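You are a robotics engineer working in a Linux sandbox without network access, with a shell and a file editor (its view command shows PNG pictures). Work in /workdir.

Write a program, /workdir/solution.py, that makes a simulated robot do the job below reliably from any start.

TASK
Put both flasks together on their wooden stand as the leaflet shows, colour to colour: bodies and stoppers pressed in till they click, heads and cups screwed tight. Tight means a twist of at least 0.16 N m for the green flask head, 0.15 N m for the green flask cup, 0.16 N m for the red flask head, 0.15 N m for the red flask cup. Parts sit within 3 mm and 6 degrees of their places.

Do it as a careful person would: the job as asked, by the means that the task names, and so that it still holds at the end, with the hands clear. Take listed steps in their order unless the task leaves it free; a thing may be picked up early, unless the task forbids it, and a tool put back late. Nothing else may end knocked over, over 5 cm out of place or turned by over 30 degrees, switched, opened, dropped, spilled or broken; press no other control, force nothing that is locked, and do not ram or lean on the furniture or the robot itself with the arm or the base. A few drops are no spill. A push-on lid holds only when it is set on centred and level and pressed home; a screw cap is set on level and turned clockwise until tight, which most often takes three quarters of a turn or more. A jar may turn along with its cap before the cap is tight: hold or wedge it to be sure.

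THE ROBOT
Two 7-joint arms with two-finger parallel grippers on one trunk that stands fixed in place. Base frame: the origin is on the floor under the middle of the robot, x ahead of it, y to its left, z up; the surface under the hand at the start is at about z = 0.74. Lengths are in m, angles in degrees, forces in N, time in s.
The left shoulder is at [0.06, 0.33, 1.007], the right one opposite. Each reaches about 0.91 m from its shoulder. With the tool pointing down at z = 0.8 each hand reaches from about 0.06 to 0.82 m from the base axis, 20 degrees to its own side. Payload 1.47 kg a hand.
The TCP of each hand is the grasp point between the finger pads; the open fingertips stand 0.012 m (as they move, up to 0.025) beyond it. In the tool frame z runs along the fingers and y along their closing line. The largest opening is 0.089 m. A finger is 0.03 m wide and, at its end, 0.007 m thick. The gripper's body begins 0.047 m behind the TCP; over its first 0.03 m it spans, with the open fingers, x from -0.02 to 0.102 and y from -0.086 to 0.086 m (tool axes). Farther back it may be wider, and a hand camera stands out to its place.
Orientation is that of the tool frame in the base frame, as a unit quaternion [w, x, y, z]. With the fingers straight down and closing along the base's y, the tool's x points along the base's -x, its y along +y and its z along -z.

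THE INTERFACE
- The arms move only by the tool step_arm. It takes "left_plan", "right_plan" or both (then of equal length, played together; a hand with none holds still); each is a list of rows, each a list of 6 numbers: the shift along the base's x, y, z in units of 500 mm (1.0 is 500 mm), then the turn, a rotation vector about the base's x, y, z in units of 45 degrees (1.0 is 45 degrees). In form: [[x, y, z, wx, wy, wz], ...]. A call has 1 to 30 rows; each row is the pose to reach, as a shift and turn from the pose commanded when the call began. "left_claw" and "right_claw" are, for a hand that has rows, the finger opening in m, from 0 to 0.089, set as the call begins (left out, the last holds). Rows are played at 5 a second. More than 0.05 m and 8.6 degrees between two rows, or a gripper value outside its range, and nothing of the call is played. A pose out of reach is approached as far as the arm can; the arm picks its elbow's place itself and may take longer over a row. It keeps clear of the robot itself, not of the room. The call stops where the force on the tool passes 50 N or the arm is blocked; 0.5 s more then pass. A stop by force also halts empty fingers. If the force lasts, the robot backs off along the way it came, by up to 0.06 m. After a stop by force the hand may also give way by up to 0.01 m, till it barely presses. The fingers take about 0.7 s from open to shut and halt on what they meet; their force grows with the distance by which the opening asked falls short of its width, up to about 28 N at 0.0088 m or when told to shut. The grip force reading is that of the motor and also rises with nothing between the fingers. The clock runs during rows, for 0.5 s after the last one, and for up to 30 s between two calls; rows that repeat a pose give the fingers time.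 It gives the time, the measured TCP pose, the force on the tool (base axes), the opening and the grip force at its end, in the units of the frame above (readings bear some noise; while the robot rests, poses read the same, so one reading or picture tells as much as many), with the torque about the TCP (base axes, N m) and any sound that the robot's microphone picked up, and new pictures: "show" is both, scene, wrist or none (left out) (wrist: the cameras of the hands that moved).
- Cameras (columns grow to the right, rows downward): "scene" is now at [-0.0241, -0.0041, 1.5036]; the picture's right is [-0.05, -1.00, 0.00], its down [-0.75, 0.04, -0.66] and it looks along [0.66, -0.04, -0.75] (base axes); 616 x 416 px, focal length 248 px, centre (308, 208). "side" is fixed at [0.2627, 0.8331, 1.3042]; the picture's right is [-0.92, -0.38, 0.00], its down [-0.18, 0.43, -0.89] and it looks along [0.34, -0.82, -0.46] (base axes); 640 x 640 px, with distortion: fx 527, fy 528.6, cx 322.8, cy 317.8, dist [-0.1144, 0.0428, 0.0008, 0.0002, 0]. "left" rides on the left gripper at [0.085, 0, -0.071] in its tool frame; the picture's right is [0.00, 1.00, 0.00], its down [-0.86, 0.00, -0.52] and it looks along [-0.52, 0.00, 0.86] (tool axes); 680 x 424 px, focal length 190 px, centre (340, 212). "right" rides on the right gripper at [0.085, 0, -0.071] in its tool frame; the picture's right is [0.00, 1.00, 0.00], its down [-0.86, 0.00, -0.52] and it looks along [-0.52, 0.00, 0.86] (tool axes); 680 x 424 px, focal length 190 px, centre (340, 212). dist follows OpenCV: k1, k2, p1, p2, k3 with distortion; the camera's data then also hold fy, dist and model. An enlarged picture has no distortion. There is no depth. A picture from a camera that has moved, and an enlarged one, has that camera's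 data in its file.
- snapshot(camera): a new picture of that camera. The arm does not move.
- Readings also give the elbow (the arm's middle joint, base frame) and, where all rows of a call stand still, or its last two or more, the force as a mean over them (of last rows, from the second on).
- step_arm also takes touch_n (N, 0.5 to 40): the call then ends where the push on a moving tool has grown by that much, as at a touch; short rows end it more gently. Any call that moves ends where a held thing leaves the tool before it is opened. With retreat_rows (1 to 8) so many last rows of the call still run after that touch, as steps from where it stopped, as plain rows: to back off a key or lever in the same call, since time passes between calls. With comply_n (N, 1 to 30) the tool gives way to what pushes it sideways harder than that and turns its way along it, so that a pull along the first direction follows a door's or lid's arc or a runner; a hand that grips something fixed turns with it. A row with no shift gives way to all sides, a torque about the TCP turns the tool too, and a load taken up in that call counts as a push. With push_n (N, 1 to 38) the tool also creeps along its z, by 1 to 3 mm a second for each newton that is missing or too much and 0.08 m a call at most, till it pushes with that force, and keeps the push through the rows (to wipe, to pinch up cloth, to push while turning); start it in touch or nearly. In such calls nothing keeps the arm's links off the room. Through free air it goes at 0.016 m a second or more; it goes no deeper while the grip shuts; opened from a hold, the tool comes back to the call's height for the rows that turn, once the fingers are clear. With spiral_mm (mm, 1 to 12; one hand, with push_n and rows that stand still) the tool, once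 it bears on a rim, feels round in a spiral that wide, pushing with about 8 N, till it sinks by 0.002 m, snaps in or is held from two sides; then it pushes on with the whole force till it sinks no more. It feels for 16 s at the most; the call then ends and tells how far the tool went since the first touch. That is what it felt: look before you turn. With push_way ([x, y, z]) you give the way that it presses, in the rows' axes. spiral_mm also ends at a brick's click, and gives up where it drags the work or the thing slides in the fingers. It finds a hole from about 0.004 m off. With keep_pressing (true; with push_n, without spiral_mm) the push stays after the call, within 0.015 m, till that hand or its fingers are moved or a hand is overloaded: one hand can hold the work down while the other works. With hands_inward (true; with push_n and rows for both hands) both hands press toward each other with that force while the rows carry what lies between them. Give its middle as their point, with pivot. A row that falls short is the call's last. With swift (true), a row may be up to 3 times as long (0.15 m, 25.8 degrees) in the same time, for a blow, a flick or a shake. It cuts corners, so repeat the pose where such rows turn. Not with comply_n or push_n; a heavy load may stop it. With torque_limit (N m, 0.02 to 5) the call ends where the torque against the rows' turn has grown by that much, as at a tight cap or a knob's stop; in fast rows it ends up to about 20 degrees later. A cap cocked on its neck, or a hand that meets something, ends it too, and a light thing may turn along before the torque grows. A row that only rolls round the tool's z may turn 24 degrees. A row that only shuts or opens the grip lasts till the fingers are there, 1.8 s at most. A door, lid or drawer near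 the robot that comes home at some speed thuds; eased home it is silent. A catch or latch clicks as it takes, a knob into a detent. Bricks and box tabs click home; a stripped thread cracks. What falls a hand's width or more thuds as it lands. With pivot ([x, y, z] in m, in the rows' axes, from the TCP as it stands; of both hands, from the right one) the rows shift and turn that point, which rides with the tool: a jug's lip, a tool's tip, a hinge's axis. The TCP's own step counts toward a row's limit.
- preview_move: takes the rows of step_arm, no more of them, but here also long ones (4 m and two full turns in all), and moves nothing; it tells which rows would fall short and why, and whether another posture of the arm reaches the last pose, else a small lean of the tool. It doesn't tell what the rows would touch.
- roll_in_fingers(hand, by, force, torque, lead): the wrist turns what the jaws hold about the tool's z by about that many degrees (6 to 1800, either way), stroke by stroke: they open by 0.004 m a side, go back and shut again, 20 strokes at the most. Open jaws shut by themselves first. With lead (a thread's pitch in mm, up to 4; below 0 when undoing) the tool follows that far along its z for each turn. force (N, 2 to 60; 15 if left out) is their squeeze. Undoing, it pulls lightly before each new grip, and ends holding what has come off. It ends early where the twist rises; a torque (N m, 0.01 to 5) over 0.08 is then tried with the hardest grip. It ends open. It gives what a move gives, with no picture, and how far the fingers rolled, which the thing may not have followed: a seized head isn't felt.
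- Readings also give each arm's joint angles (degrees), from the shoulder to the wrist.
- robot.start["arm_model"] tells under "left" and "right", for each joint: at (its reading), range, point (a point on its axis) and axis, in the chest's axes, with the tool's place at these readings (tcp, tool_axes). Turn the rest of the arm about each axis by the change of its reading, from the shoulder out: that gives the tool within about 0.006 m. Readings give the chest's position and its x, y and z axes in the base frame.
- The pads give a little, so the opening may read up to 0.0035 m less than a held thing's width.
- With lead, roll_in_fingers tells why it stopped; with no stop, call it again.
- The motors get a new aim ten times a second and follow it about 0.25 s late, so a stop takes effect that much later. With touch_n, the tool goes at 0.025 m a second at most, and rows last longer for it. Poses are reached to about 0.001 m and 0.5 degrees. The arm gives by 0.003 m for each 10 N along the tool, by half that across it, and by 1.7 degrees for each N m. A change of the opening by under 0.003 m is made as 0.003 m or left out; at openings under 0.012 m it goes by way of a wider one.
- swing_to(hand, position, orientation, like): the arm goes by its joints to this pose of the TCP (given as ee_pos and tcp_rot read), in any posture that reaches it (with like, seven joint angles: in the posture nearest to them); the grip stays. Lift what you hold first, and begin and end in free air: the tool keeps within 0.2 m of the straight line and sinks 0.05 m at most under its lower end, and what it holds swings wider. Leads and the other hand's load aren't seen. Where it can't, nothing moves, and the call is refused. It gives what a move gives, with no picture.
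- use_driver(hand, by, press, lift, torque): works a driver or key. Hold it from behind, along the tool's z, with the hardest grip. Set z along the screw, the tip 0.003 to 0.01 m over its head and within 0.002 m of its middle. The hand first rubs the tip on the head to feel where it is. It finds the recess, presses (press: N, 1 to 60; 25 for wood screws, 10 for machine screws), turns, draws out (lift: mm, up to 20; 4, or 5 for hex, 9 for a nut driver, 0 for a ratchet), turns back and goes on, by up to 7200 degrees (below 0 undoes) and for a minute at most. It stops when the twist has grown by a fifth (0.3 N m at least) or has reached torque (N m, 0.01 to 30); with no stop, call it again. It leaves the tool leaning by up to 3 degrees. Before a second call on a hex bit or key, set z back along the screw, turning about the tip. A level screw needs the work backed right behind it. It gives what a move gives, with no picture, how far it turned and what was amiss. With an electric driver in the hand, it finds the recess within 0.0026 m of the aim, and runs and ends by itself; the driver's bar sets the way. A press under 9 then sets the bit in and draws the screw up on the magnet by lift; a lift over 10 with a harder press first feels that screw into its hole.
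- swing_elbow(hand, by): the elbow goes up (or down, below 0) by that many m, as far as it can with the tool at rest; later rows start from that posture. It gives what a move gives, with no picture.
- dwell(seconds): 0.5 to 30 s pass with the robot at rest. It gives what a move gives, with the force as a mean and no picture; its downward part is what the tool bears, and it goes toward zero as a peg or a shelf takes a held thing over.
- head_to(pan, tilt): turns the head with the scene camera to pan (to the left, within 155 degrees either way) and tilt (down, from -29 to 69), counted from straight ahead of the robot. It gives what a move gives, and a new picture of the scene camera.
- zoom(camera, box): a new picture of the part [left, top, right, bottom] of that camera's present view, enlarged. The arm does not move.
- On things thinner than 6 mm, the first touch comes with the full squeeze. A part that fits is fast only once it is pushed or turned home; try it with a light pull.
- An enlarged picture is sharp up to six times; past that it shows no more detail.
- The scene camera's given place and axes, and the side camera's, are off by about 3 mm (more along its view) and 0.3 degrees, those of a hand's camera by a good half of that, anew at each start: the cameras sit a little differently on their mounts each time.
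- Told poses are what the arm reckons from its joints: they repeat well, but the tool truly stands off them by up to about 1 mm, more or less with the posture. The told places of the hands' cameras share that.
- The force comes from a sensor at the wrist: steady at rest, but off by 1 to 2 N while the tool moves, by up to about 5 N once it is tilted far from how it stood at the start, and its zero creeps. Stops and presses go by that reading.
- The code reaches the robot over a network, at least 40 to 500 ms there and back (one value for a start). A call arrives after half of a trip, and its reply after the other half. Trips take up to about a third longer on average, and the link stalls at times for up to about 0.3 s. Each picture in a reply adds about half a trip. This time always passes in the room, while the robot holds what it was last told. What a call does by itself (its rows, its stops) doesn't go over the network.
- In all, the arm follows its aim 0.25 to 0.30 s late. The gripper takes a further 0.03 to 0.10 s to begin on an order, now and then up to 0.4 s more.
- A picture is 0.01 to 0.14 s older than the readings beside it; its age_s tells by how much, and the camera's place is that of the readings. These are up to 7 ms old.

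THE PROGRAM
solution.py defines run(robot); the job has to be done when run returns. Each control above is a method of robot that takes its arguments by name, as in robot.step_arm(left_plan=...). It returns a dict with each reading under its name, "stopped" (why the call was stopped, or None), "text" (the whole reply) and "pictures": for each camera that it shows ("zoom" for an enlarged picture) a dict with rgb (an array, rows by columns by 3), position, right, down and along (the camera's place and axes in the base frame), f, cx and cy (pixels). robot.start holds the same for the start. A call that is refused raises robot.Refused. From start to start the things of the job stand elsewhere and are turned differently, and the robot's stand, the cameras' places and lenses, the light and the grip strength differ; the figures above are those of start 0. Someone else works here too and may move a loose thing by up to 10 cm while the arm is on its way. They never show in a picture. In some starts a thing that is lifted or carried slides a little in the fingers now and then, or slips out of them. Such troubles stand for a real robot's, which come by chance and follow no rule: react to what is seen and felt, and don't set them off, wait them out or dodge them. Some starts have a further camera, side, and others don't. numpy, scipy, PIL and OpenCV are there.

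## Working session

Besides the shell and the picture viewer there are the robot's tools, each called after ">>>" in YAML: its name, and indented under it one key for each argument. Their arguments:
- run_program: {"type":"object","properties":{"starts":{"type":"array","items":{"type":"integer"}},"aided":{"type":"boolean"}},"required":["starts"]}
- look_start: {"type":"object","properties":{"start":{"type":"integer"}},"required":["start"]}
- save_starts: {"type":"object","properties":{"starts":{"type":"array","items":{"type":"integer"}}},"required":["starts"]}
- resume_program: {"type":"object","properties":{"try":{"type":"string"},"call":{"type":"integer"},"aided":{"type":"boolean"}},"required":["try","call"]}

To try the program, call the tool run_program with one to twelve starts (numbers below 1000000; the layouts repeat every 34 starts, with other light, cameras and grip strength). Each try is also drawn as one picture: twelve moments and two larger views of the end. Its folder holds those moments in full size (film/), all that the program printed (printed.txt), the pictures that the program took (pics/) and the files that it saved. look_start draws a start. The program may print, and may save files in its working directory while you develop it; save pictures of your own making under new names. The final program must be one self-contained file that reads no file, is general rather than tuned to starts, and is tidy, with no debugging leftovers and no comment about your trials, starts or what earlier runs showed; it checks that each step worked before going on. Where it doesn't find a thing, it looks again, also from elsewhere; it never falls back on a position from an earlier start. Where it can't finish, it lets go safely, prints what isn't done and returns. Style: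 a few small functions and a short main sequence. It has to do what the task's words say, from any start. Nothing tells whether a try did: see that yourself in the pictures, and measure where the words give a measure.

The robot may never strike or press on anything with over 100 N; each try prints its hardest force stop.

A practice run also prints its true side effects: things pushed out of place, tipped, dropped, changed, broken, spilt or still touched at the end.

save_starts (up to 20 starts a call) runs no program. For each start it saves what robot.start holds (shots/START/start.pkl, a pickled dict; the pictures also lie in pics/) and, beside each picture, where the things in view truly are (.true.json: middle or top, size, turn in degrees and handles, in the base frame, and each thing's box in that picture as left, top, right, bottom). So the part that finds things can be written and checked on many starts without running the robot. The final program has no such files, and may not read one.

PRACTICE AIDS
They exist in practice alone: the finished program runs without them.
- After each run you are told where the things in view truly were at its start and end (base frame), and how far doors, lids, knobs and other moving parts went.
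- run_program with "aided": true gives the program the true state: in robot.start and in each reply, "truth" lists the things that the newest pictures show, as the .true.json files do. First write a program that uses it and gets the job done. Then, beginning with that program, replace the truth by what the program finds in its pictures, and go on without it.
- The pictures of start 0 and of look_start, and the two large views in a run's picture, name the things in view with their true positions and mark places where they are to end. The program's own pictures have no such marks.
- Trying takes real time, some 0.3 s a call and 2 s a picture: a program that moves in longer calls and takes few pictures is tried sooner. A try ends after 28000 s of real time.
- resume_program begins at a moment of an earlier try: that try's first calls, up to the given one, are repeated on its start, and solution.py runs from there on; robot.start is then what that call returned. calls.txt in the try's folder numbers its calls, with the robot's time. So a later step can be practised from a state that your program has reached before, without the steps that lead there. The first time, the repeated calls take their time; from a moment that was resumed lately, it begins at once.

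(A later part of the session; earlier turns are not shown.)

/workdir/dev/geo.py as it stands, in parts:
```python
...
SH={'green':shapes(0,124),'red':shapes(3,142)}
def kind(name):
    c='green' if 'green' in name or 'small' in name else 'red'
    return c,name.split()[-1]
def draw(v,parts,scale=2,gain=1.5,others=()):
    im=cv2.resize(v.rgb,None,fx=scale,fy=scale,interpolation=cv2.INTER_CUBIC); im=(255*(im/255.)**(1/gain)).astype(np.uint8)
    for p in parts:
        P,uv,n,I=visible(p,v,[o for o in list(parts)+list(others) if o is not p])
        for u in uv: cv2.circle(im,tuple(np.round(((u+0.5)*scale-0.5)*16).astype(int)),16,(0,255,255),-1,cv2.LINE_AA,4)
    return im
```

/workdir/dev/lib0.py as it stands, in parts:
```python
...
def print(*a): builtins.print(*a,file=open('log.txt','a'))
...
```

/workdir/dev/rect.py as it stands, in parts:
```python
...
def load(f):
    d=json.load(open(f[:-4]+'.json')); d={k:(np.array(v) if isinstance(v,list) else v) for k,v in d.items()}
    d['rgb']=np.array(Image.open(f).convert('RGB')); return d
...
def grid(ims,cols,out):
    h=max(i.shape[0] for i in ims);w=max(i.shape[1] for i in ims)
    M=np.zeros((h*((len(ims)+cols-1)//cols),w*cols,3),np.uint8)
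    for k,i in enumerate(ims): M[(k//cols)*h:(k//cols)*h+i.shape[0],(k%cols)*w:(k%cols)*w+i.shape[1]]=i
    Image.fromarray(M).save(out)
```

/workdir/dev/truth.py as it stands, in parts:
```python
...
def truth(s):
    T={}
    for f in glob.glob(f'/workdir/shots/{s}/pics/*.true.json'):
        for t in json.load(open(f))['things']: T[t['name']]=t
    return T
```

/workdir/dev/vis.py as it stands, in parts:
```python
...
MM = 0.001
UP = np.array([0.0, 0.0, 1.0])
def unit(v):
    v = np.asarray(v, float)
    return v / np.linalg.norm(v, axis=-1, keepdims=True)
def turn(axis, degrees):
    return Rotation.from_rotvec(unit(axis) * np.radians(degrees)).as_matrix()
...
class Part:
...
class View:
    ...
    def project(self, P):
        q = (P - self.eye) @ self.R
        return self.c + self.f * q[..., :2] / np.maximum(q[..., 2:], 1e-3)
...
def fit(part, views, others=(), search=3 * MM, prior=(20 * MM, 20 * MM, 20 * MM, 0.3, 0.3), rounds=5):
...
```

```bash
cd /workdir && cat dev/lib0.py dev/lib1.py dev/kin.py dev/truth.py dev/lg.sh; cat solution.py
```

```text
import numpy as np, pickle, builtins
def print(*a): builtins.print(*a,file=open('log.txt','a'))
from scipy.spatial.transform import Rotation as Rot
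def rq(q): return Rot.from_quat([q[1],q[2],q[3],q[0]]).as_matrix()
def qr(R):
    x,y,z,w=Rot.from_matrix(R).as_quat(); return [float(w),float(x),float(y),float(z)]
def rv(v): return Rot.from_rotvec(np.radians(np.asarray(v,float))).as_matrix()
def down(yaw):
    "tool down, tool x at this heading"
    c,s=np.cos(np.radians(yaw)),np.sin(np.radians(yaw))
    return np.array([[c,s,0],[s,-c,0],[0,0,-1.]])
CAM=np.array([0.085,0,-0.071])
class Bot:
    def __init__(s,robot):
        s.r=robot; s.last=robot.start; s.n=0
        s.truth={}
        s.note(robot.start)
    def note(s,rep):
        if 'left_ee_pos' in rep: s.last=rep
        for t in rep.get('truth',[]) or []: s.truth[t['name']]=t
        return rep
    def pose(s,h): return np.array(s.last[h+'_ee_pos']),rq(s.last[h+'_tcp_rot'])
    def move(s,h,p=None,R=None,claw=None,step=0.04,astep=8,hold=0,say=False,**kw):
        p0,R0=s.pose(h)
        p=p0 if p is None else np.asarray(p,float); R=R0 if R is None else R
        w=np.degrees(Rot.from_matrix(R@R0.T).as_rotvec()); d=p-p0
        n=max(1,int(np.ceil(max(np.linalg.norm(d)/step,np.linalg.norm(w)/astep))))
        n=min(n,30-hold)
        rows=[list(map(float,np.r_[d/0.5,w/45]*k/n)) for k in range(1,n+1)]
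        rows+= [rows[-1]]*hold
        a={h+'_plan':rows,**kw}
        if claw is not None: a[h+'_claw']=claw
        rep=s.note(s.r.step_arm(**a))
        p1,R1=s.pose(h)
        print(h,'t',rep['t'],'->',np.round(p1,4),'err mm',np.round((p1-p)*1000,1),'deg %.2f'%np.degrees(Rot.from_matrix(R@R1.T).magnitude()),'F',rep[h+'_ft_force'],'T',rep[h+'_ft_torque'],'w',rep[h+'_gripper_width'],rep[h+'_finger_force'],'stop',rep['stopped'],'J',rep[h+'_joint angles'])
        s.extra(rep)
        return rep
    def extra(s,rep):
        for l in rep['text'].split('\n'):
            if not any(k in l for k in ('_ee_pos','_tcp_rot','_ft_','_gripper_width','_finger_force','_joint angles','_elbow','chest ','head pan','joints allow')) and not l.startswith('t:'): print('      >>',l)
    def show(s,*names):
        s.note(s.r.zoom(camera='side',box=[280,200,400,370]))
        for n in names: t=s.truth[n]; print('   TRUE',n,t['centre'],t['yaw'],t['tilt'],t['foot_top_z'])
    def swing(s,h,p,R,like=None):
        kw={} if like is None else {'like':list(map(float,like))}
        rep=s.note(s.r.swing_to(hand=h,position=list(map(float,p)),orientation=qr(R),**kw))
        print('swing',h,'t',rep['t'],rep[h+'_ee_pos'],rep[h+'_joint angles'],rep['stopped'])
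        return rep
    def cam(s,h):
        p,R=s.pose(h)
        a=np.radians(31.2)
        return p+R@CAM,R@np.array([[0,1,0],[-np.cos(a),0,-np.sin(a)],[-np.sin(a),0,np.cos(a)]]).T
    def zoom(s,h,pt,radius,f=190.):
        c,Rc=s.cam(h); q=Rc.T@(np.asarray(pt)-c)
        u,v=340+f*q[0]/q[2],212+f*q[1]/q[2]; r=f*radius/q[2]
        box=[u-r*1.6,v-r,u+r*1.6,v+r]
        box=[int(np.clip(b,0,m)) for b,m in zip(box,(680,424,680,424))]
        return s.note(s.r.zoom(camera=h,box=box))

class Kin:
    def __init__(s,start,h):
        m=start['arm_model'][h]; C=np.array(start['chest axes']).T; o=np.array(start['chest position'])
        s.at=np.radians(m['at']); s.lim=np.radians(m['range'])
        s.pt=np.array(m['point'])@C.T+o; s.ax=np.array(m['axis'])@C.T; s.ax/=np.linalg.norm(s.ax,axis=1)[:,None]
        s.tcp=C@m['tcp']+o; s.R=Rot.from_matrix(C@np.array(m['tool_axes']).T).as_matrix()
    def fk(s,q):
        R=np.eye(3);t=np.zeros(3);P=[];A=[]
        for p,a,d in zip(s.pt,s.ax,q-s.at):
            P.append(R@p+t);A.append(R@a)
            r=Rot.from_rotvec(a*d).as_matrix(); t=t+R@(p-r@p); R=R@r
        return R@s.tcp+t,R@s.R,np.array(P),np.array(A)
    def ik(s,p,R,q0,pref=None,it=100):
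        q=q0.copy(); pref=q0 if pref is None else pref
        for i in range(it):
            x,Q,P,A=s.fk(q); e=np.r_[p-x,0.2*Rot.from_matrix(R@Q.T).as_rotvec()]
            J=np.r_[np.cross(A,x-P).T,0.2*A.T]
            Ji=J.T@np.linalg.inv(J@J.T+1e-4*np.eye(6))
            d=Ji@e+(np.eye(7)-Ji@J)@(pref-q)*(0.2 if i<it-15 else 0)
            d*=min(1,0.3/np.abs(d).max()); q=np.clip(q+d,s.lim[:,0]+0.05,s.lim[:,1]-0.05)
        return q,np.linalg.norm(e)
def tool(z,x):
    z=np.array(z,float);z/=np.linalg.norm(z);x=np.array(x,float);x-=z*(x@z);x/=np.linalg.norm(x)
    return np.array([x,np.cross(z,x),z]).T
import time
def best_q(k,p,R):
    p=np.asarray(p,float); sh=k.pt[0]; az=np.arctan2(p[1]-sh[1],p[0]-sh[0])*k.ax[0][2]
    out=[]
    for j7 in (-2,0,2):
        q0=np.array([az,0.3,0,1.6,0,1.2,j7]); pref=q0.copy(); pref[6]=0
        q,e=k.ik(p,R,q0,it=60)
        out.append((e*1000+np.abs(q[[2,4]]).sum()*0.3+max(0,abs(q[6])-2.6),q,e))
    out.sort(key=lambda t:t[0]); return out[0][1:]
def go(b,h,p,R):
    k=Kin(b.r.start if 'arm_model' in b.r.start else pickle.load(open('/workdir/shots/0/start.pkl','rb')),h)
    q,e=best_q(k,p,R); print('ik',np.degrees(q).round(),e)
    return b.swing(h,p,R,like=np.degrees(q))
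from lib0 import *
def tip(w): return 0.012+np.sqrt(0.055**2-(0.0355-(0.089-w)/2)**2)-0.042
class B(Bot):
    def T(s,n): return np.array(s.truth[n]['centre'])
    def fresh(s):
        s.note(s.r.zoom(camera='scene',box=[150,100,470,316]))
    def to(s,h,p,R=None,**kw):
        s.move(h,p,R,hold=1,**kw)
    def tell(s,*names):
        for n in names: t=s.truth[n]; print('   TRUE',n,t['centre'],t['yaw'],t['tilt'],t['foot_top_z'])
    def pick(s,h,n,w,below_top,yaw,lift=0.08,off=(0,0),zmin=0.751):
        for k in range(3):
            s.note(s.r.snapshot(camera=h)); P=s.T(n)+[off[0],off[1],0]; top=s.truth[n]['foot_top_z'][1]
            z=max(top-below_top,zmin)+tip(w)
            s.to(h,[P[0],P[1],top+0.06],down(yaw),claw=min(0.089,w+0.016))
            s.to(h,[P[0],P[1],top+0.03],down(yaw))
            s.note(s.r.snapshot(camera=h))
            if np.linalg.norm(s.T(n)[:2]+off-P[:2])>0.002: s.to(h,[P[0],P[1],top+0.17]); continue
            s.move(h,[P[0],P[1],z],down(yaw),touch_n=5)
            s.move(h,claw=0.0,hold=1)
            if s.last[h+'_gripper_width']>0.008: break
            s.to(h,[P[0],P[1],top+0.1],claw=w+0.016)
        d=s.pose(h)[0][2]-s.truth[n]['foot_top_z'][0]
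        s.to(h,[P[0],P[1],z+lift]); s.tell(n); print('d',d)
        return d
from kin import Arm
ST=pickle.load(open('/workdir/shots/0/start.pkl','rb'))
def gol(b,h,p,R,q0):
    a=Arm(ST,h); q,e=a.ik(np.array(p,float),R,np.radians([q0]),it=60); print('ik',np.degrees(q[0]).round(),e)
    return b.swing(h,p,R,like=np.degrees(q[0]))
import numpy as np
from scipy.spatial.transform import Rotation as Rot
def skew(a): return np.array([[0,-a[2],a[1]],[a[2],0,-a[0]],[-a[1],a[0],0]])
class Arm:
    def __init__(s,start,h):
        m=start['arm_model'][h]; C=np.array(start['chest axes']).T; o=np.array(start['chest position'])
        s.at=np.radians(m['at']); s.lim=np.radians(m['range'])
        s.pt=np.array(m['point'])@C.T+o; s.ax=np.array(m['axis'])@C.T; s.ax/=np.linalg.norm(s.ax,axis=1)[:,None]
        s.tcp=C@m['tcp']+o; s.R=Rot.from_matrix(C@np.array(m['tool_axes']).T).as_matrix()
        s.K=np.array([skew(a) for a in s.ax])
    def fk(s,q):
        n=len(q); R=np.tile(np.eye(3),(n,1,1)); t=np.zeros((n,3)); P=np.empty((n,7,3)); A=np.empty((n,7,3)); d=q-s.at
        for j in range(7):
            P[:,j]=R@s.pt[j]+t; A[:,j]=R@s.ax[j]
            R=R@(np.eye(3)+np.sin(d[:,j,None,None])*s.K[j]+(1-np.cos(d[:,j,None,None]))*(s.K[j]@s.K[j]))
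            t=P[:,j]-R@s.pt[j]
        return R@s.tcp+t,R@s.R,P,A
    def ik(s,p,R,q,pull=0.0,it=60):
        q=q.copy()
        for i in range(it):
            x,Q,P,A=s.fk(q); e=np.c_[p-x,0.2*Rot.from_matrix(R@Q.transpose(0,2,1)).as_rotvec()]
            J=np.concatenate([np.cross(A,x[:,None]-P),0.2*A],2)
            Ji=J@np.linalg.inv(J.transpose(0,2,1)@J+2e-4*np.eye(6))
            z=-q*np.array([0,0,1,0,0,0,0])*(pull if i<it-12 else 0)
            d=(Ji@(e-(z[:,None]@J)[:,0])[...,None])[...,0]+z
            d*=np.minimum(1,0.3/np.abs(d).max(1))[:,None]; q=np.clip(q+d,s.lim[:,0]+0.05,s.lim[:,1]-0.05)
        return q,np.linalg.norm(e,axis=1)
import json,glob,pickle
def truth(s):
    T={}
    for f in glob.glob(f'/workdir/shots/{s}/pics/*.true.json'):
        for t in json.load(open(f))['things']: T[t['name']]=t
    return T
cat $1/log.txt | grep -v '_mean' | sed 's/stop stopped in row.*J \[/STOP J [/' | sed 's/ J \[.*, \([-0-9.]*\)\]/ J7 \1/' | sed 's/stop None//' | cut -c1-${2:-300}
import sys,os,time; sys.path.insert(0,'/workdir/dev')
from lib1 import *
def run(robot):
    b=B(robot); out=[]
    def shot(h,name,pt,r):
        rep=b.zoom(h,pt,r); out.append(dict(hand=h,name=name,pic=rep['pictures']['zoom'],pose=b.pose(h),truth=dict(b.truth)))
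    go(b,'left',[0.42,0.45,1.0],down(0)); go(b,'right',[0.42,-0.45,1.0],down(0)); b.fresh(); b.note(robot.snapshot(camera='left')); b.note(robot.snapshot(camera='right'))
    C=b.T('flask stand')
    for h,sg in (('left',1),('right',-1)):
        D=C+[0,0.06*sg,0.003]
        for yaw,z,off in ((0,0.87,0),(-90,0.87,0),(-45*sg,0.97,0),(90,0.87,0),(0,0.87,0.07),(-150*sg,0.87,0)):
            R=down(yaw); b.move(h,[D[0]-off,D[1],z],R,astep=8,claw=0.089,hold=1); shot(h,'disc',D,0.04)
        b.move(h,[D[0],D[1],0.9],down(0),hold=1)
        for dx in (0.3,0.3,0.3,-0.3,-0.3,-0.3):
            b.note(robot.step_arm(**{h+'_plan':[[dx/500,dx/700,0,0,0,0]]*2})); shot(h,'fine',D,0.03)
        for n in list(b.truth):
            if 'stand' in n or 'board' in n: continue
            P=b.T(n)
            if (P[1]>C[1])!=(sg>0): continue
            r=max(b.truth[n]['size'])*0.75
            for off in (0.0,0.09):
                x=min(P[0]-off,0.66); b.move(h,[x,P[1],0.86],down(0),hold=1); shot(h,n,P,r)
        b.move(h,[0.42,0.45*sg,1.0],down(0))
    pickle.dump(out,open('close.pkl','wb'))
```

```bash
cd /workdir && cat dev/rect.py dev/mont.py && cat /tmp/cal.py | head -60; python3 -c "
import pickle
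d=pickle.load(open('runs/017_start17/close.pkl','rb'))
for i,e in enumerate(d): print(i,e['hand'],e['name'],round(e['pic']['f']),end=' | ')
print()
import sys; sys.path.insert(0,'dev')
from truth import truth
for k,v in truth(17).items(): print(v)
"
```

```text
import numpy as np, json, cv2
from PIL import Image
def load(f):
    d=json.load(open(f[:-4]+'.json')); d={k:(np.array(v) if isinstance(v,list) else v) for k,v in d.items()}
    d['rgb']=np.array(Image.open(f).convert('RGB')); return d
def proj(d,P):
    q=P-d['position']; z=q@d['along']
    return np.stack([d['cx']+d['f']*(q@d['right'])/z,d['cy']+d['f']*(q@d['down'])/z],-1)
def rect(f,o,ex,ey,xr,yr,s=8,grid=10,gain=1.0):
    d=load(f); X,Y=np.meshgrid(np.arange(xr[0]*s,xr[1]*s)/s,np.arange(yr[1]*s,yr[0]*s,-1)/s)
    P=np.array(o)+X[...,None]*np.array(ex)/1000+Y[...,None]*np.array(ey)/1000
    uv=(proj(d,P)-0.5).astype(np.float32); im=cv2.remap(d['rgb'],uv[...,0],uv[...,1],cv2.INTER_CUBIC)
    im=(255*np.clip(im/255.,0,1)**(1/gain)).astype(np.uint8)
    ov=im.copy()
    for x in range(int(np.ceil(xr[0]/grid))*grid,xr[1],grid):
        u=int((x-xr[0])*s); cv2.line(ov,(u,0),(u,im.shape[0]),(255,255,0),1); cv2.putText(im,str(x),(u+2,12),0,0.4,(255,255,0))
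    for y in range(int(np.ceil(yr[0]/grid))*grid,yr[1],grid):
        v=int((yr[1]-y)*s); cv2.line(ov,(0,v),(im.shape[1],v),(255,255,0),1); cv2.putText(im,str(y),(2,v-2),0,0.4,(255,255,0))
    return cv2.addWeighted(im,0.75,ov,0.25,0)
def grid(ims,cols,out):
    h=max(i.shape[0] for i in ims);w=max(i.shape[1] for i in ims)
    M=np.zeros((h*((len(ims)+cols-1)//cols),w*cols,3),np.uint8)
    for k,i in enumerate(ims): M[(k//cols)*h:(k//cols)*h+i.shape[0],(k%cols)*w:(k%cols)*w+i.shape[1]]=i
    Image.fromarray(M).save(out)
import sys,glob
from PIL import Image, ImageDraw
def mont(files,out,cols=2,scale=1.0):
    ims=[Image.open(f).convert('RGB') for f in files]
    w=int(max(i.size[0] for i in ims)*scale);h=int(max(i.size[1] for i in ims)*scale)
    M=Image.new('RGB',(w*cols,h*((len(ims)+cols-1)//cols)))
    for k,(i,f) in enumerate(zip(ims,files)):
        i=i.resize((int(i.size[0]*scale),int(i.size[1]*scale)),Image.LANCZOS); ImageDraw.Draw(i).text((3,3),f.split('/')[-1],fill=(255,255,0))
        M.paste(i,((k%cols)*w,(k//cols)*h))
    M.save(out)
if __name__=='__main__': mont(sys.argv[4:],sys.argv[1],int(sys.argv[2]),float(sys.argv[3]))
import sys,time,pickle; sys.path.insert(0,'/workdir/dev')
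from geo import *; from rect import load,grid
from scipy.optimize import least_squares
np.set_printoptions(precision=2,suppress=True,linewidth=200)
ims=[];CAL={}
for s in (17,26,13,9):
  D=pickle.load(open(f'runs/017_start{s}/close.pkl','rb'))
  for h,sg,r in (('left',1,20),('right',-1,23)):
    C=np.array(D[0]['truth']['flask stand']['centre'])+[0,0.06*sg,0.003]
    obs=[]
    for d in D:
        if d['hand']!=h or d['name'] not in('disc','fine'): continue
        v=View(d['pic']); P=Part(Shape([(0,-0.01),(r,-0.01),(r,0),(0,0)]),C); fit(P,[v],prior=(.02,.02,.02,.01,.01))
        _,uv,n,I=visible(P,v); sft,w=v.edges(uv,n,3); k=w.argmax(1); ok=w.max(1)>0.7
        uv=(uv+n*sft[np.arange(len(k)),k][:,None])[ok]; obs.append((v,(uv-v.c)/v.f,d['name'],P.p))
        if s==17 and h=='left' and d['name']=='disc': ims.append(draw(v,[P],1))
    def res(x,obs):
        out=[]
        for v,m,_,_ in obs:
            R=v.R@Rotation.from_rotvec(x[3:6]*1e-3).as_matrix(); e=v.eye+v.R@x[:3]*1e-3
            d=np.c_[m*(1+x[6]*1e-3),np.ones(len(m))]@R.T; X=e+d*((C[2]+x[9]*1e-3-e[2])/d[:,2:])
            q=(X[:,:2]-C[:2])*1e3-x[7:9]; out.append((np.linalg.norm(q,axis=1)-x[10],q))
        return out
    f=lambda x: np.r_[np.concatenate([a for a,_ in res(x,obs[:6])])/0.1/5,x[:3]/2,x[3:6]/3,x[6]/0.01,x[9]/1]
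    x=least_squares(f,np.r_[np.zeros(10),r],loss='soft_l1').x; CAL[s,h]=x
    print(s,h,'t',x[:3],'rot',x[3:6],'f',x[6].round(1),'disc',x[7:],'f',obs[0][0].f)
    for nm,sl in (('disc',obs[:6]),('fine',obs[6:])):
        print('   ',nm,*[np.linalg.lstsq(np.c_[unit(q),np.ones(len(q))],a,rcond=None)[0] for a,q in res(x,sl)])
    print('    eye',*[(o[0].eye-obs[6][0].eye)*1e3 for o in obs[6:]])
pickle.dump(CAL,open('/tmp/cal.pkl','wb'))
grid(ims,3,'pics/m.png')
0 left disc 1044 | 1 left disc 1048 | 2 left disc 1488 | 3 left disc 1044 | 4 left disc 864 | 5 left disc 1044 | 6 left fine 1545 | 7 left fine 1545 | 8 left fine 1576 | 9 left fine 1576 | 10 left fine 1576 | 11 left fine 1576 | 12 left green flask boot 992 | 13 left green flask boot 751 | 14 left red carry ring 773 | 15 left red carry ring 599 | 16 left large tea strainer 1140 | 17 left large tea strainer 913 | 18 left green flask body 406 | 19 left green flask body 302 | 20 left green flask head 883 | 21 left green flask head 800 | 22 left green spout stopper 2113 | 23 left green spout stopper 1960 | 24 left red flask cup 976 | 25 left red flask cup 736 | 26 right disc 1044 | 27 right disc 1044 | 28 right disc 1499 | 29 right disc 1048 | 30 right disc 846 | 31 right disc 1048 | 32 right fine 1572 | 33 right fine 1576 | 34 right fine 1576 | 35 right fine 1591 | 36 right fine 1572 | 37 right fine 1572 | 38 right green carry ring 883 | 39 right green carry ring 681 | 40 right small tea strainer 1161 | 41 right small tea strainer 855 | 42 right red flask boot 901 | 43 right red flask boot 675 | 44 right green flask cup 1101 | 45 right green flask cup 820 | 46 right red flask body 294 | 47 right red flask body 259 | 48 right red flask head 749 | 49 right red flask head 711 | 50 right red spout stopper 1516 | 51 right red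 spout stopper 1516 | 
{'name': 'green flask boot', 'centre': [0.485, 0.189, 0.759], 'size': [0.054, 0.054, 0.02], 'yaw': -68.0, 'tilt': 0, 'foot_top_z': [0.749, 0.769], 'box': [351, 188, 375, 213]}
{'name': 'green carry ring', 'centre': [0.401, -0.08, 0.744], 'size': [0.065, 0.048, 0.009], 'yaw': 50.0, 'tilt': 0, 'foot_top_z': [0.74, 0.749], 'box': [222, 148, 254, 174]}
{'name': 'small tea strainer', 'centre': [0.64, -0.2, 0.771], 'size': [0.037, 0.037, 0.044], 'yaw': -107.0, 'tilt': 0, 'foot_top_z': [0.749, 0.793], 'box': [201, 245, 224, 265]}
{'name': 'red flask boot', 'centre': [0.505, -0.276, 0.759], 'size': [0.06, 0.06, 0.02], 'yaw': -77.0, 'tilt': 0, 'foot_top_z': [0.749, 0.769], 'box': [147, 195, 181, 221]}
{'name': 'red carry ring', 'centre': [0.538, 0.336, 0.753], 'size': [0.071, 0.054, 0.009], 'yaw': 79.0, 'tilt': 0, 'foot_top_z': [0.749, 0.758], 'box': [406, 207, 435, 228]}
{'name': 'large tea strainer', 'centre': [0.677, 0.518, 0.762], 'size': [0.043, 0.043, 0.044], 'yaw': -93.0, 'tilt': 0, 'foot_top_z': [0.74, 0.784], 'box': [465, 252, 489, 273]}
{'name': 'green flask body', 'centre': [0.634, 0.382, 0.773], 'size': [0.048, 0.048, 0.124], 'yaw': 151.0, 'tilt': 90, 'foot_top_z': [0.749, 0.797], 'box': [407, 238, 458, 265]}
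{'name': 'green flask head', 'centre': [0.727, 0.326, 0.768], 'size': [0.048, 0.048, 0.038], 'yaw': 177.0, 'tilt': 0, 'foot_top_z': [0.749, 0.787], 'box': [395, 265, 412, 285]}
{'name': 'green spout stopper', 'centre': [0.729, 0.491, 0.749], 'size': [0.022, 0.021, 0.018], 'yaw': -89.0, 'tilt': 180, 'foot_top_z': [0.74, 0.758], 'box': [453, 266, 462, 275]}
{'name': 'green flask cup', 'centre': [0.644, -0.113, 0.764], 'size': [0.048, 0.048, 0.03], 'yaw': -143.0, 'tilt': 0, 'foot_top_z': [0.749, 0.779]}
{'name': 'red flask body', 'centre': [0.717, 0.047, 0.776], 'size': [0.054, 0.054, 0.142], 'yaw': -170.0, 'tilt': 90, 'foot_top_z': [0.749, 0.803], 'box': [283, 256, 332, 296]}
{'name': 'red flask head', 'centre': [0.737, -0.137, 0.768], 'size': [0.054, 0.054, 0.038], 'yaw': 70.0, 'tilt': 0, 'foot_top_z': [0.749, 0.787]}
{'name': 'red spout stopper', 'centre': [0.753, -0.215, 0.752], 'size': [0.028, 0.027, 0.018], 'yaw': 125.0, 'tilt': 57, 'foot_top_z': [0.731, 0.773]}
{'name': 'red flask cup', 'centre': [0.64, 0.279, 0.764], 'size': [0.054, 0.054, 0.03], 'yaw': 96.0, 'tilt': 0, 'foot_top_z': [0.749, 0.779], 'box': [382, 241, 404, 263]}
{'name': 'flask stand', 'centre': [0.603, 0.06, 0.758], 'size': [0.23, 0.104, 0.019], 'yaw': -90.0, 'tilt': 0, 'foot_top_z': [0.749, 0.768], 'box': [263, 222, 355, 255]}
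{'name': 'flask kit board', 'centre': [0.603, 0.06, 0.747], 'size': [0.8, 0.28, 0.014], 'yaw': -90.0, 'tilt': 0, 'foot_top_z': [0.74, 0.754], 'box': [133, 189, 481, 274]}
```

View /workdir/start0/pics/000_scene.png

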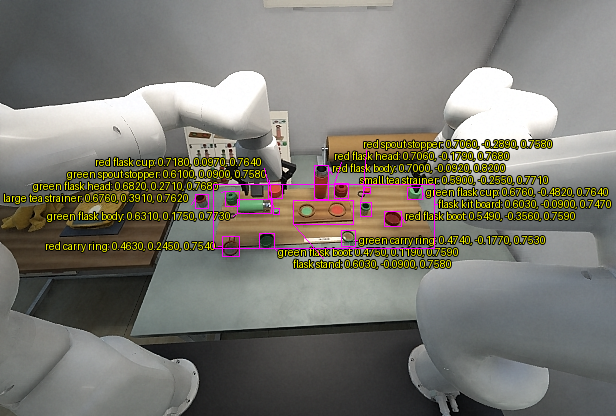

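```bash
cd /workdir && cat > /tmp/c1.py <<'E'
import sys,pickle; sys.path.insert(0,'/workdir/dev')
from geo import *; from rect import grid
ims=[]
for s in (17,26,13,9):
    D=pickle.load(open(f'runs/017_start{s}/close.pkl','rb'))
    for i,d in enumerate(D):
        if 'body' in d['name'] and D[i-1]['name']!=d['name']:
            im=(255*(d['pic']['rgb']/255.)**(1/1.4)).astype(np.uint8); cv2.putText(im,f"{s} {i} {d['name']}",(5,15),0,0.5,(255,255,0)); ims.append(im)
grid(ims,2,'pics/m.png')
E
python3 /tmp/c1.py
```

```text
(no output)
```

View /workdir/pics/m.png

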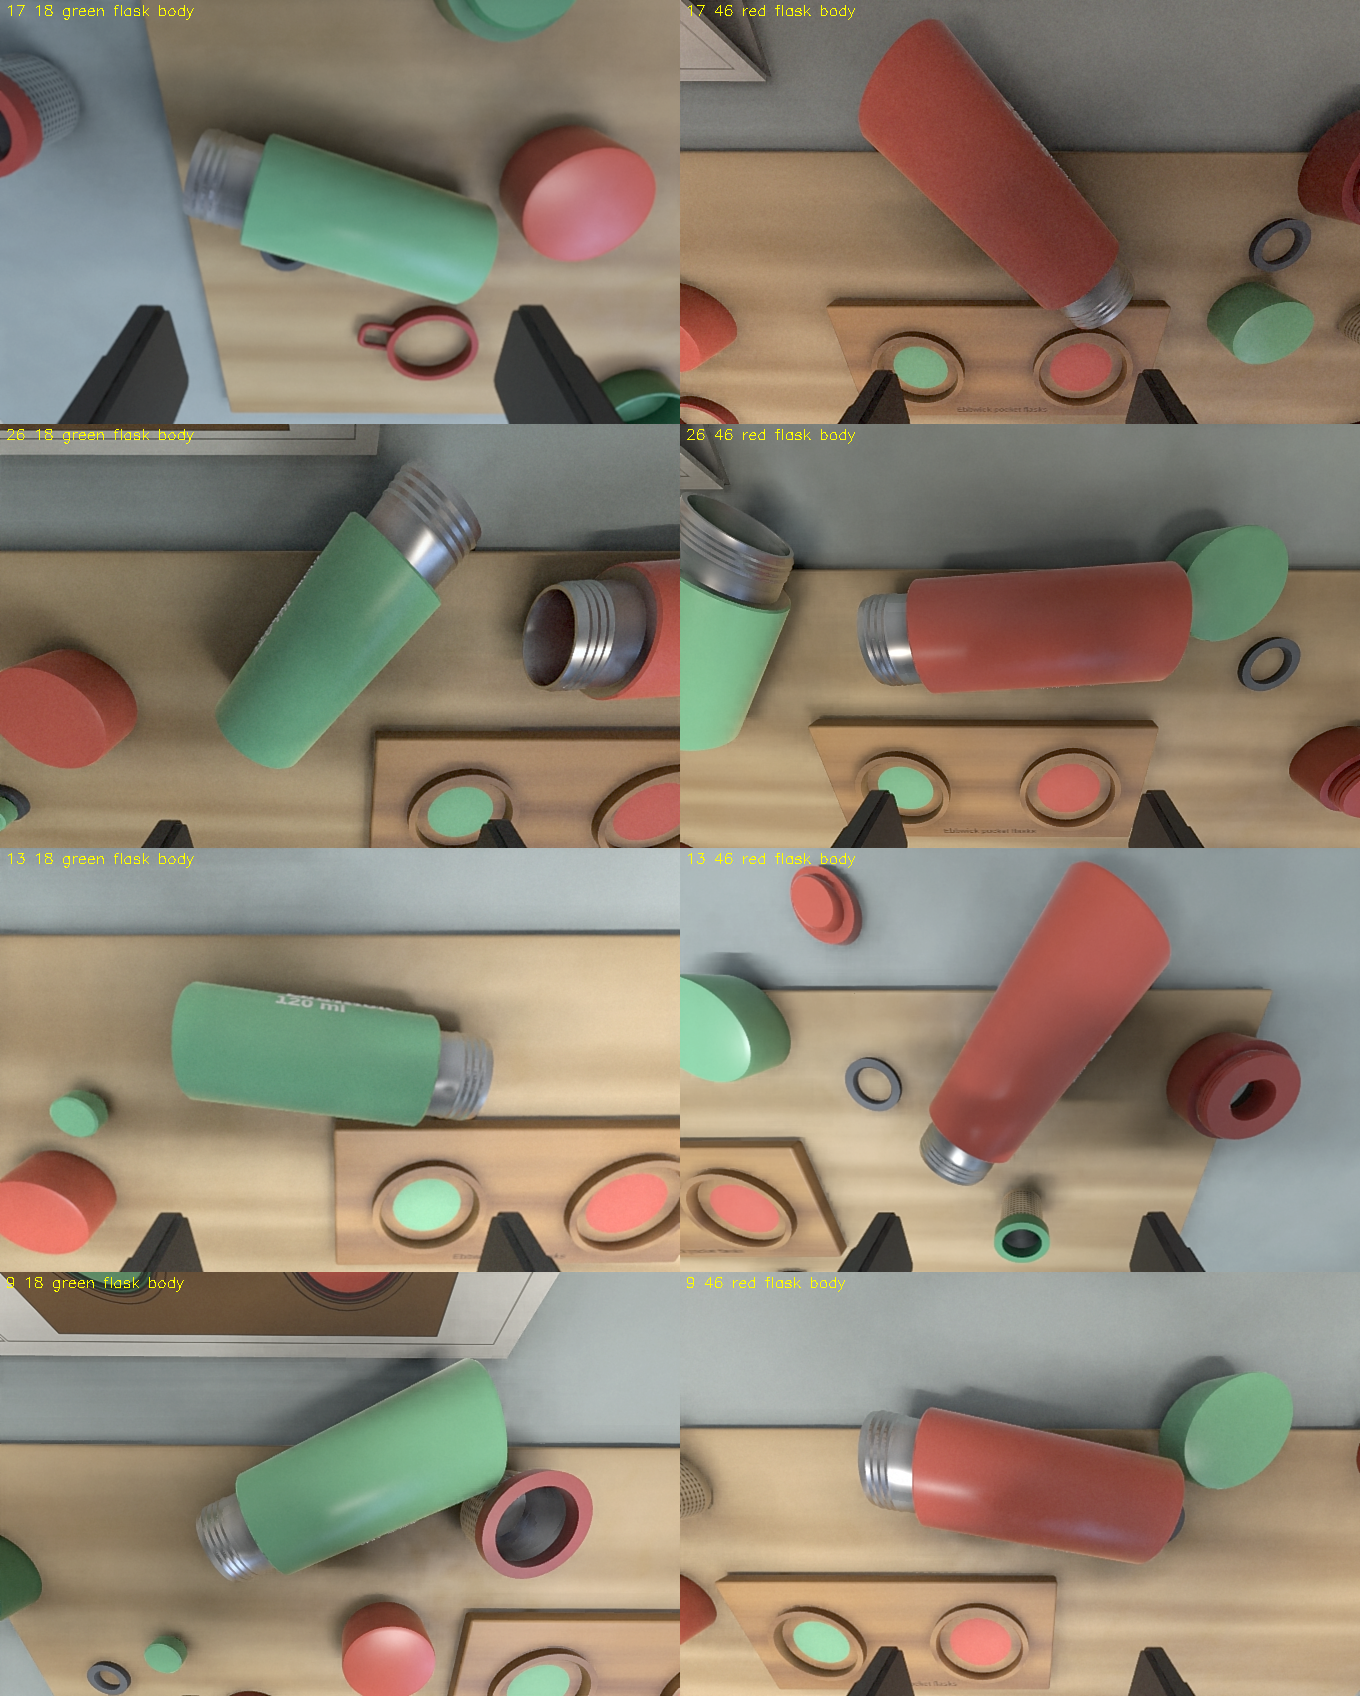

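```bash
cd /workdir && cat > /tmp/c2.py <<'E'
import sys,pickle; sys.path.insert(0,'/workdir/dev')
from geo import *; from rect import grid
from collections import defaultdict
np.set_printoptions(precision=2,suppress=True,linewidth=200)
F=defaultdict(list)
for s in (17,26,13,9):
    D=pickle.load(open(f'runs/017_start{s}/close.pkl','rb'))
    for i,d in enumerate(D):
        n=d['name']
        if n in('disc','fine') : continue
        c,k=kind(n); t=d['truth'][n]; sh=SH[c][k]; v=View(d['pic']); C=np.array(t['centre'])
        if k=='ring': C=C-0.0085*np.array([np.cos(np.radians(t['yaw'])),np.sin(np.radians(t['yaw'])),0])
        best=None
        for hd in (range(0,360,15) if 3<t['tilt']<177 else [0]):
            ax=turn(UP,hd)@turn([0,1,0],t['tilt'])@UP
            P=Part(sh,C-ax*sh.height/2,ax); sc=fit(P,[v],search=3*MM,prior=(.005,.005,.002,.1,.1)if 3<t['tilt']<177 else (.005,.005,.002,.01,.01))
            if best is None or sc>best[0]: best=(sc,P)
        F[c,k].append((s,i,t['tilt'],best[0],best[1],d['pic']))
pickle.dump(F,open('/tmp/F.pkl','wb'))
for key,L in F.items(): print(key,[(s,i,t,round(sc,2)) for s,i,t,sc,_,_ in L])
E
python3 /tmp/c2.py | sed 's/np.float64//g'
cat > /tmp/c3.py <<'E'
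import sys,pickle; sys.path.insert(0,'/workdir/dev')
from geo import *; from rect import grid
F=pickle.load(open('/tmp/F.pkl','rb')); ims=[]
for a in sys.argv[1:]:
    s,i=map(int,a.split(':'))
    for key,L in F.items():
        for e in L:
            if e[:2]==(s,i):
                im=draw(View(e[5]),[e[4]],1,1.6)[:,90:590]; ims.append(im)
grid(ims,3,'pics/m.png')
E
```

```text
('green', 'boot') [(17, 12, 0, (0.72)), (17, 13, 0, (0.65)), (26, 12, 0, (0.71)), (26, 13, 0, (0.66)), (13, 12, 0, (0.73)), (13, 13, 0, (0.66)), (9, 12, 0, (0.73)), (9, 13, 0, (0.63))]
('red', 'ring') [(17, 14, 0, (0.86)), (17, 15, 0, (0.89)), (26, 14, 0, (0.87)), (26, 15, 0, (0.91)), (13, 14, 0, (0.87)), (13, 15, 0, (0.9)), (9, 14, 0, (0.88)), (9, 15, 0, (0.94))]
('red', 'strainer') [(17, 16, 0, (0.82)), (17, 17, 0, (0.71)), (26, 16, 84, (0.74)), (26, 17, 84, (0.72)), (13, 16, 0, (0.74)), (13, 17, 0, (0.78)), (9, 16, 0, (0.82)), (9, 17, 0, (0.81))]
('green', 'body') [(17, 18, 90, (0.6)), (17, 19, 90, (0.57)), (26, 18, 90, (0.58)), (26, 19, 90, (0.66)), (13, 18, 90, (0.56)), (13, 19, 90, (0.58)), (9, 18, 90, (0.54)), (9, 19, 90, (0.62))]
('green', 'head') [(17, 20, 0, (0.65)), (17, 21, 0, (0.59)), (26, 20, 0, (0.67)), (26, 21, 0, (0.68)), (13, 20, 0, (0.64)), (13, 21, 0, (0.68)), (9, 20, 0, (0.67)), (9, 21, 0, (0.73))]
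('green', 'stopper') [(17, 22, 180, (0.8)), (17, 23, 180, (0.82)), (26, 22, 0, (0.88)), (26, 23, 0, (0.91)), (13, 22, 0, (0.93)), (13, 23, 0, (0.96)), (9, 22, 0, (0.91)), (9, 23, 0, (0.96))]
('red', 'cup') [(17, 24, 0, (0.7)), (17, 25, 0, (0.45)), (26, 24, 0, (0.72)), (26, 25, 0, (0.52)), (13, 24, 0, (0.72)), (13, 25, 0, (0.47)), (9, 24, 0, (0.73)), (9, 25, 0, (0.5))]
('green', 'ring') [(17, 38, 0, (0.88)), (17, 39, 0, (0.93)), (26, 38, 19, (0.91)), (26, 39, 19, (0.89)), (13, 38, 0, (0.86)), (13, 39, 0, (0.91)), (9, 38, 0, (0.86)), (9, 39, 0, (0.92))]
('green', 'strainer') [(17, 40, 0, (0.87)), (17, 41, 0, (0.79)), (26, 40, 0, (0.73)), (26, 41, 0, (0.72)), (13, 40, 0, (0.84)), (13, 41, 0, (0.76)), (9, 40, 84, (0.8)), (9, 41, 84, (0.79))]
('red', 'boot') [(17, 42, 0, (0.74)), (17, 43, 0, (0.63)), (26, 42, 0, (0.74)), (26, 43, 0, (0.65)), (13, 42, 0, (0.72)), (13, 43, 0, (0.65)), (9, 42, 16, (0.79)), (9, 43, 16, (0.77))]
('green', 'cup') [(17, 44, 0, (0.7)), (17, 45, 0, (0.56)), (26, 44, 0, (0.58)), (26, 45, 0, (0.46)), (13, 44, 0, (0.6)), (13, 45, 0, (0.43)), (9, 44, 0, (0.51)), (9, 45, 0, (0.49))]
('red', 'body') [(17, 46, 90, (0.56)), (17, 47, 90, (0.71)), (26, 46, 90, (0.66)), (26, 47, 90, (0.63)), (13, 46, 90, (0.68)), (13, 47, 90, (0.71)), (9, 46, 90, (0.69)), (9, 47, 90, (0.64))]
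('red', 'head') [(17, 48, 0, (0.7)), (17, 49, 0, (0.67)), (26, 48, 0, (0.65)), (26, 49, 0, (0.66)), (13, 48, 0, (0.69)), (13, 49, 0, (0.68)), (9, 48, 0, (0.63)), (9, 49, 0, (0.66))]
('red', 'stopper') [(17, 50, 57, (0.82)), (17, 51, 57, (0.81)), (26, 50, 0, (0.9)), (26, 51, 0, (0.95)), (13, 50, 180, (0.84)), (13, 51, 180, (0.84)), (9, 50, 0, (0.89)), (9, 51, 0, (0.97))]
```

```bash
cd /workdir && python3 /tmp/c3.py 13:12 13:43 9:42 13:20 13:49 9:48 17:22 13:51 17:51 26:16 9:40 13:41
```

```text
(no output)
```

View /workdir/pics/m.png

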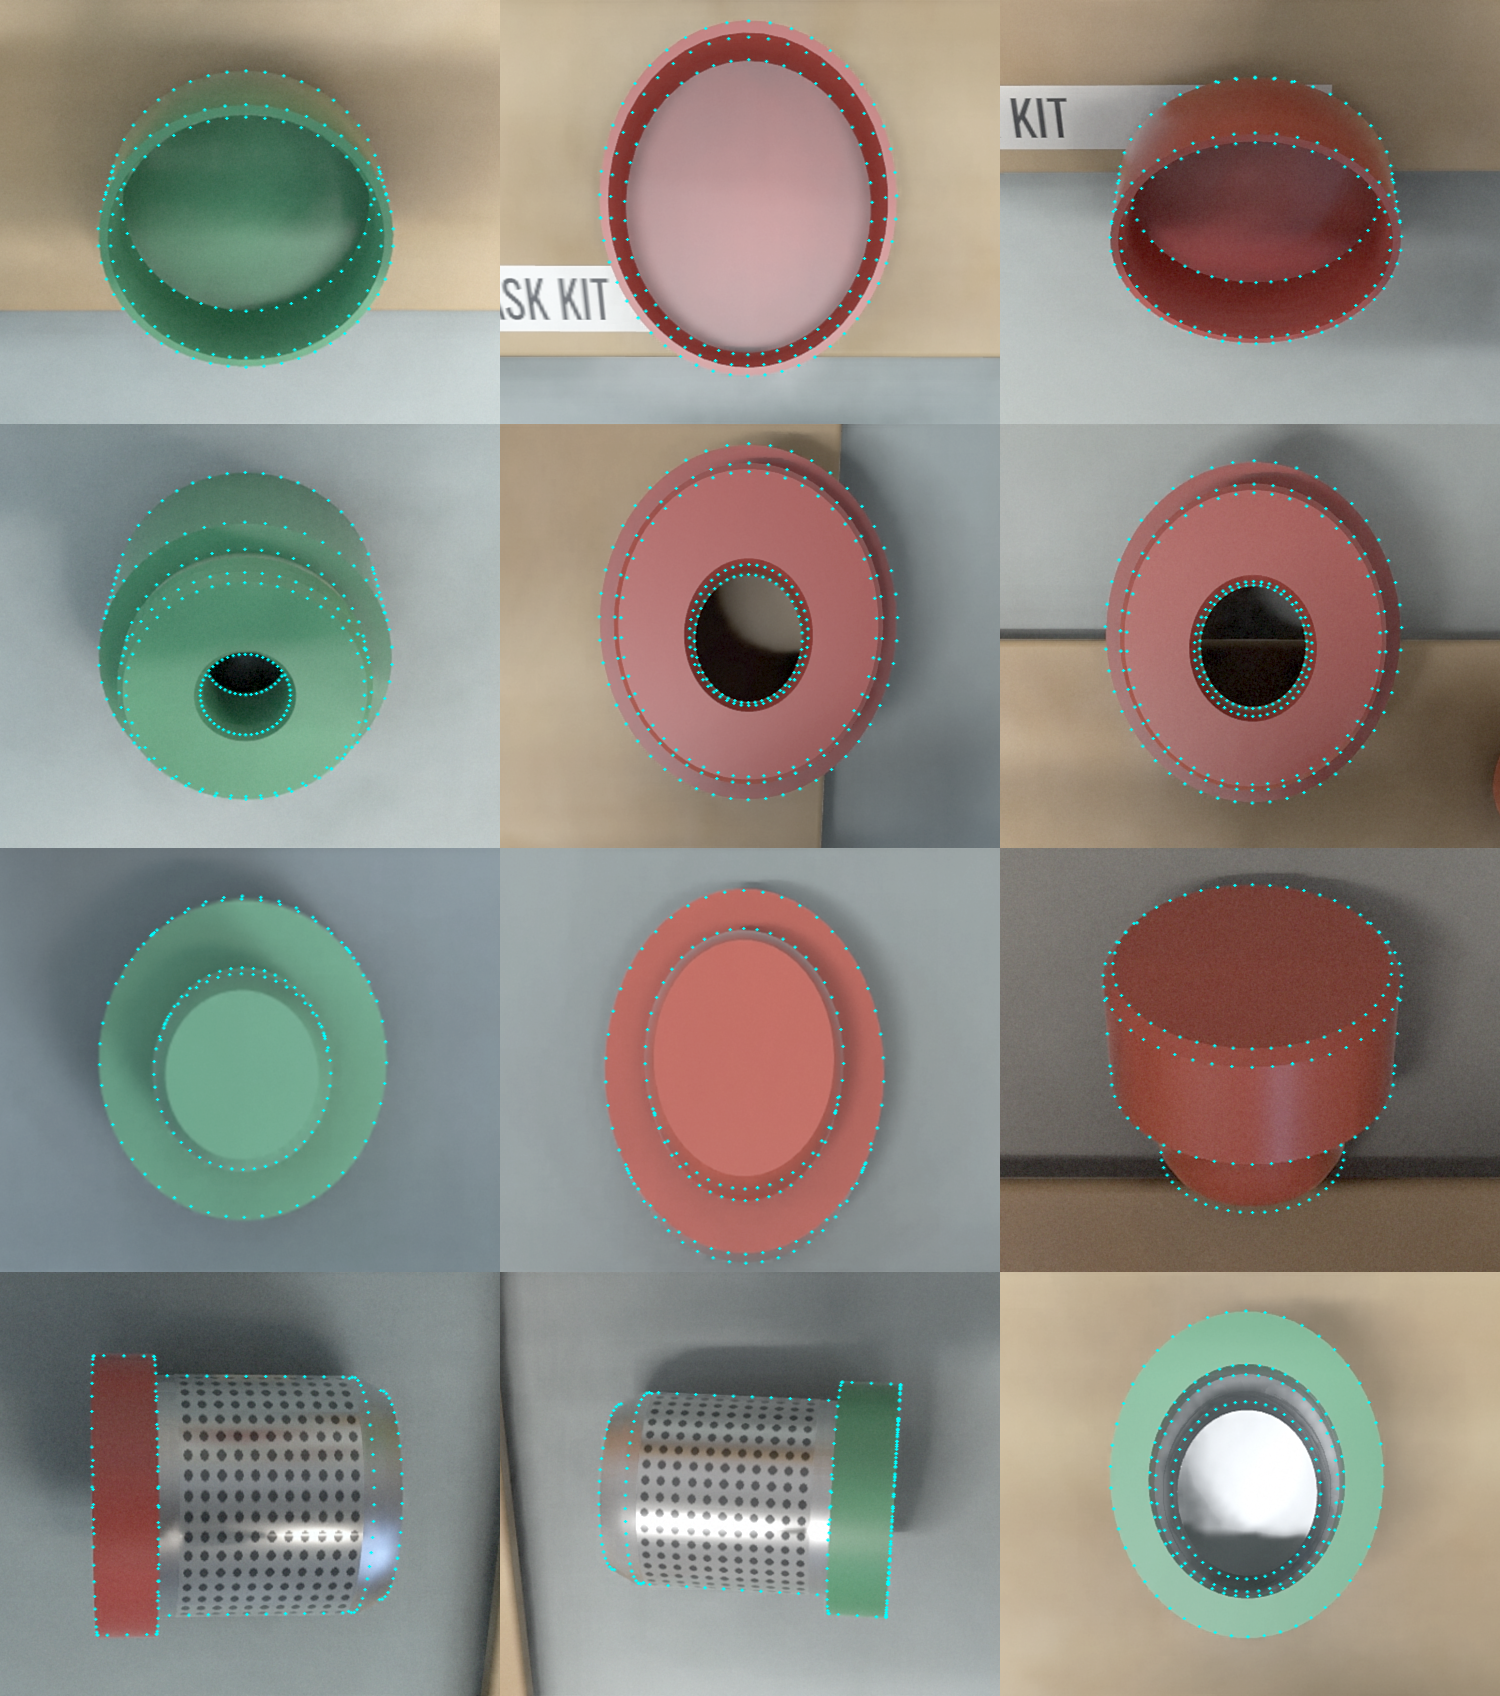

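```bash
cd /workdir && cat > /tmp/c4.py <<'E'
import sys,pickle,copy; sys.path.insert(0,'/workdir/dev')
from geo import *; from rect import grid
F=pickle.load(open('/tmp/F.pkl','rb'))
# (r,z) accumulation of circular edges, visibility from the provisional shape grown test
def acc(kindname,rr,zz):
    A=np.zeros((len(zz),len(rr))); N=A.copy()
    for c,e in (('green',0),('red',3)):
        for s,i,t,sc,P,pic in F[c,kindname]:
            v=View(pic); dz=(18 if c=='red' and kindname=='body' and zz[0]>50 else 0)
            ang=np.arange(72)*np.pi/36; o=np.c_[np.cos(ang),np.sin(ang),0*ang]@P.R.T; tg=np.cross(P.R[:,2],o)
            X=P.p+o[None,None]*((rr+e)*MM)[None,:,None,None]+P.R[:,2]*((zz+dz)*MM)[:,None,None,None]
            uv=v.project(X); T=unit(v.project(X+1e-4*tg)-uv); n=np.stack([T[...,1],-T[...,0]],-1)
            u=uv.reshape(len(zz),-1,2).astype(np.float32); tt=cv2.remap(v.tensor,u[...,0],u[...,1],cv2.INTER_LINEAR).reshape(uv.shape)
            g=np.sqrt(np.maximum(tt[...,0]*(n[...,0]**2-n[...,1]**2)+tt[...,1]*2*n[...,0]*n[...,1],0))
            A+=(g/(g+0.04)).mean(-1)
    return A
ims=[]
for k,rr,zz in (('boot',(21,29),(-2,23)),('head',(5,26),(18,41)),('stopper',(3,13),(-2,21)),('body',(14,26),(97,127)),('cup',(19,26),(22,33)),('strainer',(10,20),(30,47))):
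    r=np.arange(*rr,0.1); z=np.arange(*zz,0.1); A=acc(k,r,z); A=(A-A.min())/np.ptp(A)
    im=cv2.applyColorMap((A*255).astype(np.uint8),cv2.COLORMAP_TURBO)[::-1,:,::-1]; im=cv2.resize(im,None,fx=2.5,fy=2.5)
    for x in range(rr[0],rr[1],2): cv2.putText(im,str(x),(int((x-rr[0])*25),im.shape[0]-3),0,0.35,(255,255,255))
    for y in range(zz[0],zz[1],2): cv2.putText(im,str(y),(0,int(im.shape[0]-(y-zz[0])*25)),0,0.35,(255,255,255))
    ims.append(np.pad(im,((0,760-im.shape[0]),(0,6),(0,0))))
    mx=(A==cv2.dilate(A,np.ones((7,7))))&(A>0.35)
    print(k,sorted([(round(float(A[a,b]),2),round(float(r[b]),1),round(float(z[a]),1)) for a,b in zip(*np.nonzero(mx))],reverse=True)[:14])
from PIL import Image; Image.fromarray(np.hstack(ims)).save('pics/m.png')
E
python3 /tmp/c4.py
```

```text
boot [(1.0, 25.3, 20.2), (0.8, 27.0, 20.1), (0.72, 24.5, 2.7), (0.69, 25.9, 17.1), (0.59, 23.5, 9.5), (0.58, 26.5, 13.3), (0.57, 23.8, 7.3), (0.56, 27.5, 17.2), (0.56, 23.0, 12.9), (0.49, 27.2, 8.5), (0.47, 27.6, 4.7), (0.47, 27.4, 6.9), (0.47, 22.5, 16.0), (0.45, 22.2, 18.2)]
head [(1.0, 7.8, 38.9), (0.84, 6.9, 23.7), (0.8, 6.5, 35.9), (0.75, 23.8, 27.4), (0.75, 8.2, 33.2), (0.74, 18.8, 38.6), (0.73, 6.6, 27.8), (0.71, 6.5, 31.4), (0.71, 6.5, 30.1), (0.65, 19.8, 37.0), (0.61, 6.4, 40.9), (0.57, 19.9, 31.3), (0.57, 19.3, 35.3), (0.55, 20.0, 30.4)]
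stopper [(1.0, 11.0, 17.0), (0.92, 10.0, 18.0), (0.73, 11.0, 7.9), (0.69, 11.3, 13.8), (0.69, 10.9, 18.5), (0.66, 11.4, 12.1), (0.64, 10.8, 19.8), (0.61, 11.5, 9.8), (0.55, 10.2, 15.2), (0.43, 11.7, 7.7), (0.41, 10.4, 12.5), (0.4, 11.8, 5.9), (0.4, 11.8, 5.5), (0.39, 10.5, 11.6)]
body [(1.0, 18.1, 124.6), (0.9, 23.7, 100.5), (0.89, 18.9, 112.2), (0.87, 19.0, 115.2), (0.86, 19.2, 121.1), (0.86, 14.8, 126.8), (0.82, 15.6, 114.2), (0.81, 18.8, 116.5), (0.81, 15.3, 115.3), (0.81, 14.5, 115.6), (0.8, 19.1, 118.0), (0.8, 18.9, 113.5), (0.8, 16.9, 113.6), (0.76, 17.1, 116.4)]
cup [(1.0, 23.2, 30.2), (0.82, 24.0, 26.2), (0.82, 23.9, 27.0), (0.81, 24.1, 25.5)]
strainer [(1.0, 13.1, 44.1), (0.89, 18.2, 44.0), (0.73, 13.2, 34.8), (0.62, 14.1, 34.8), (0.55, 13.6, 31.2), (0.54, 13.7, 30.0), (0.54, 12.0, 44.2), (0.53, 19.5, 35.0), (0.52, 14.2, 33.8), (0.52, 13.8, 37.9), (0.52, 13.5, 31.9), (0.49, 18.9, 39.1), (0.49, 14.5, 30.1), (0.49, 14.4, 31.3)]
```

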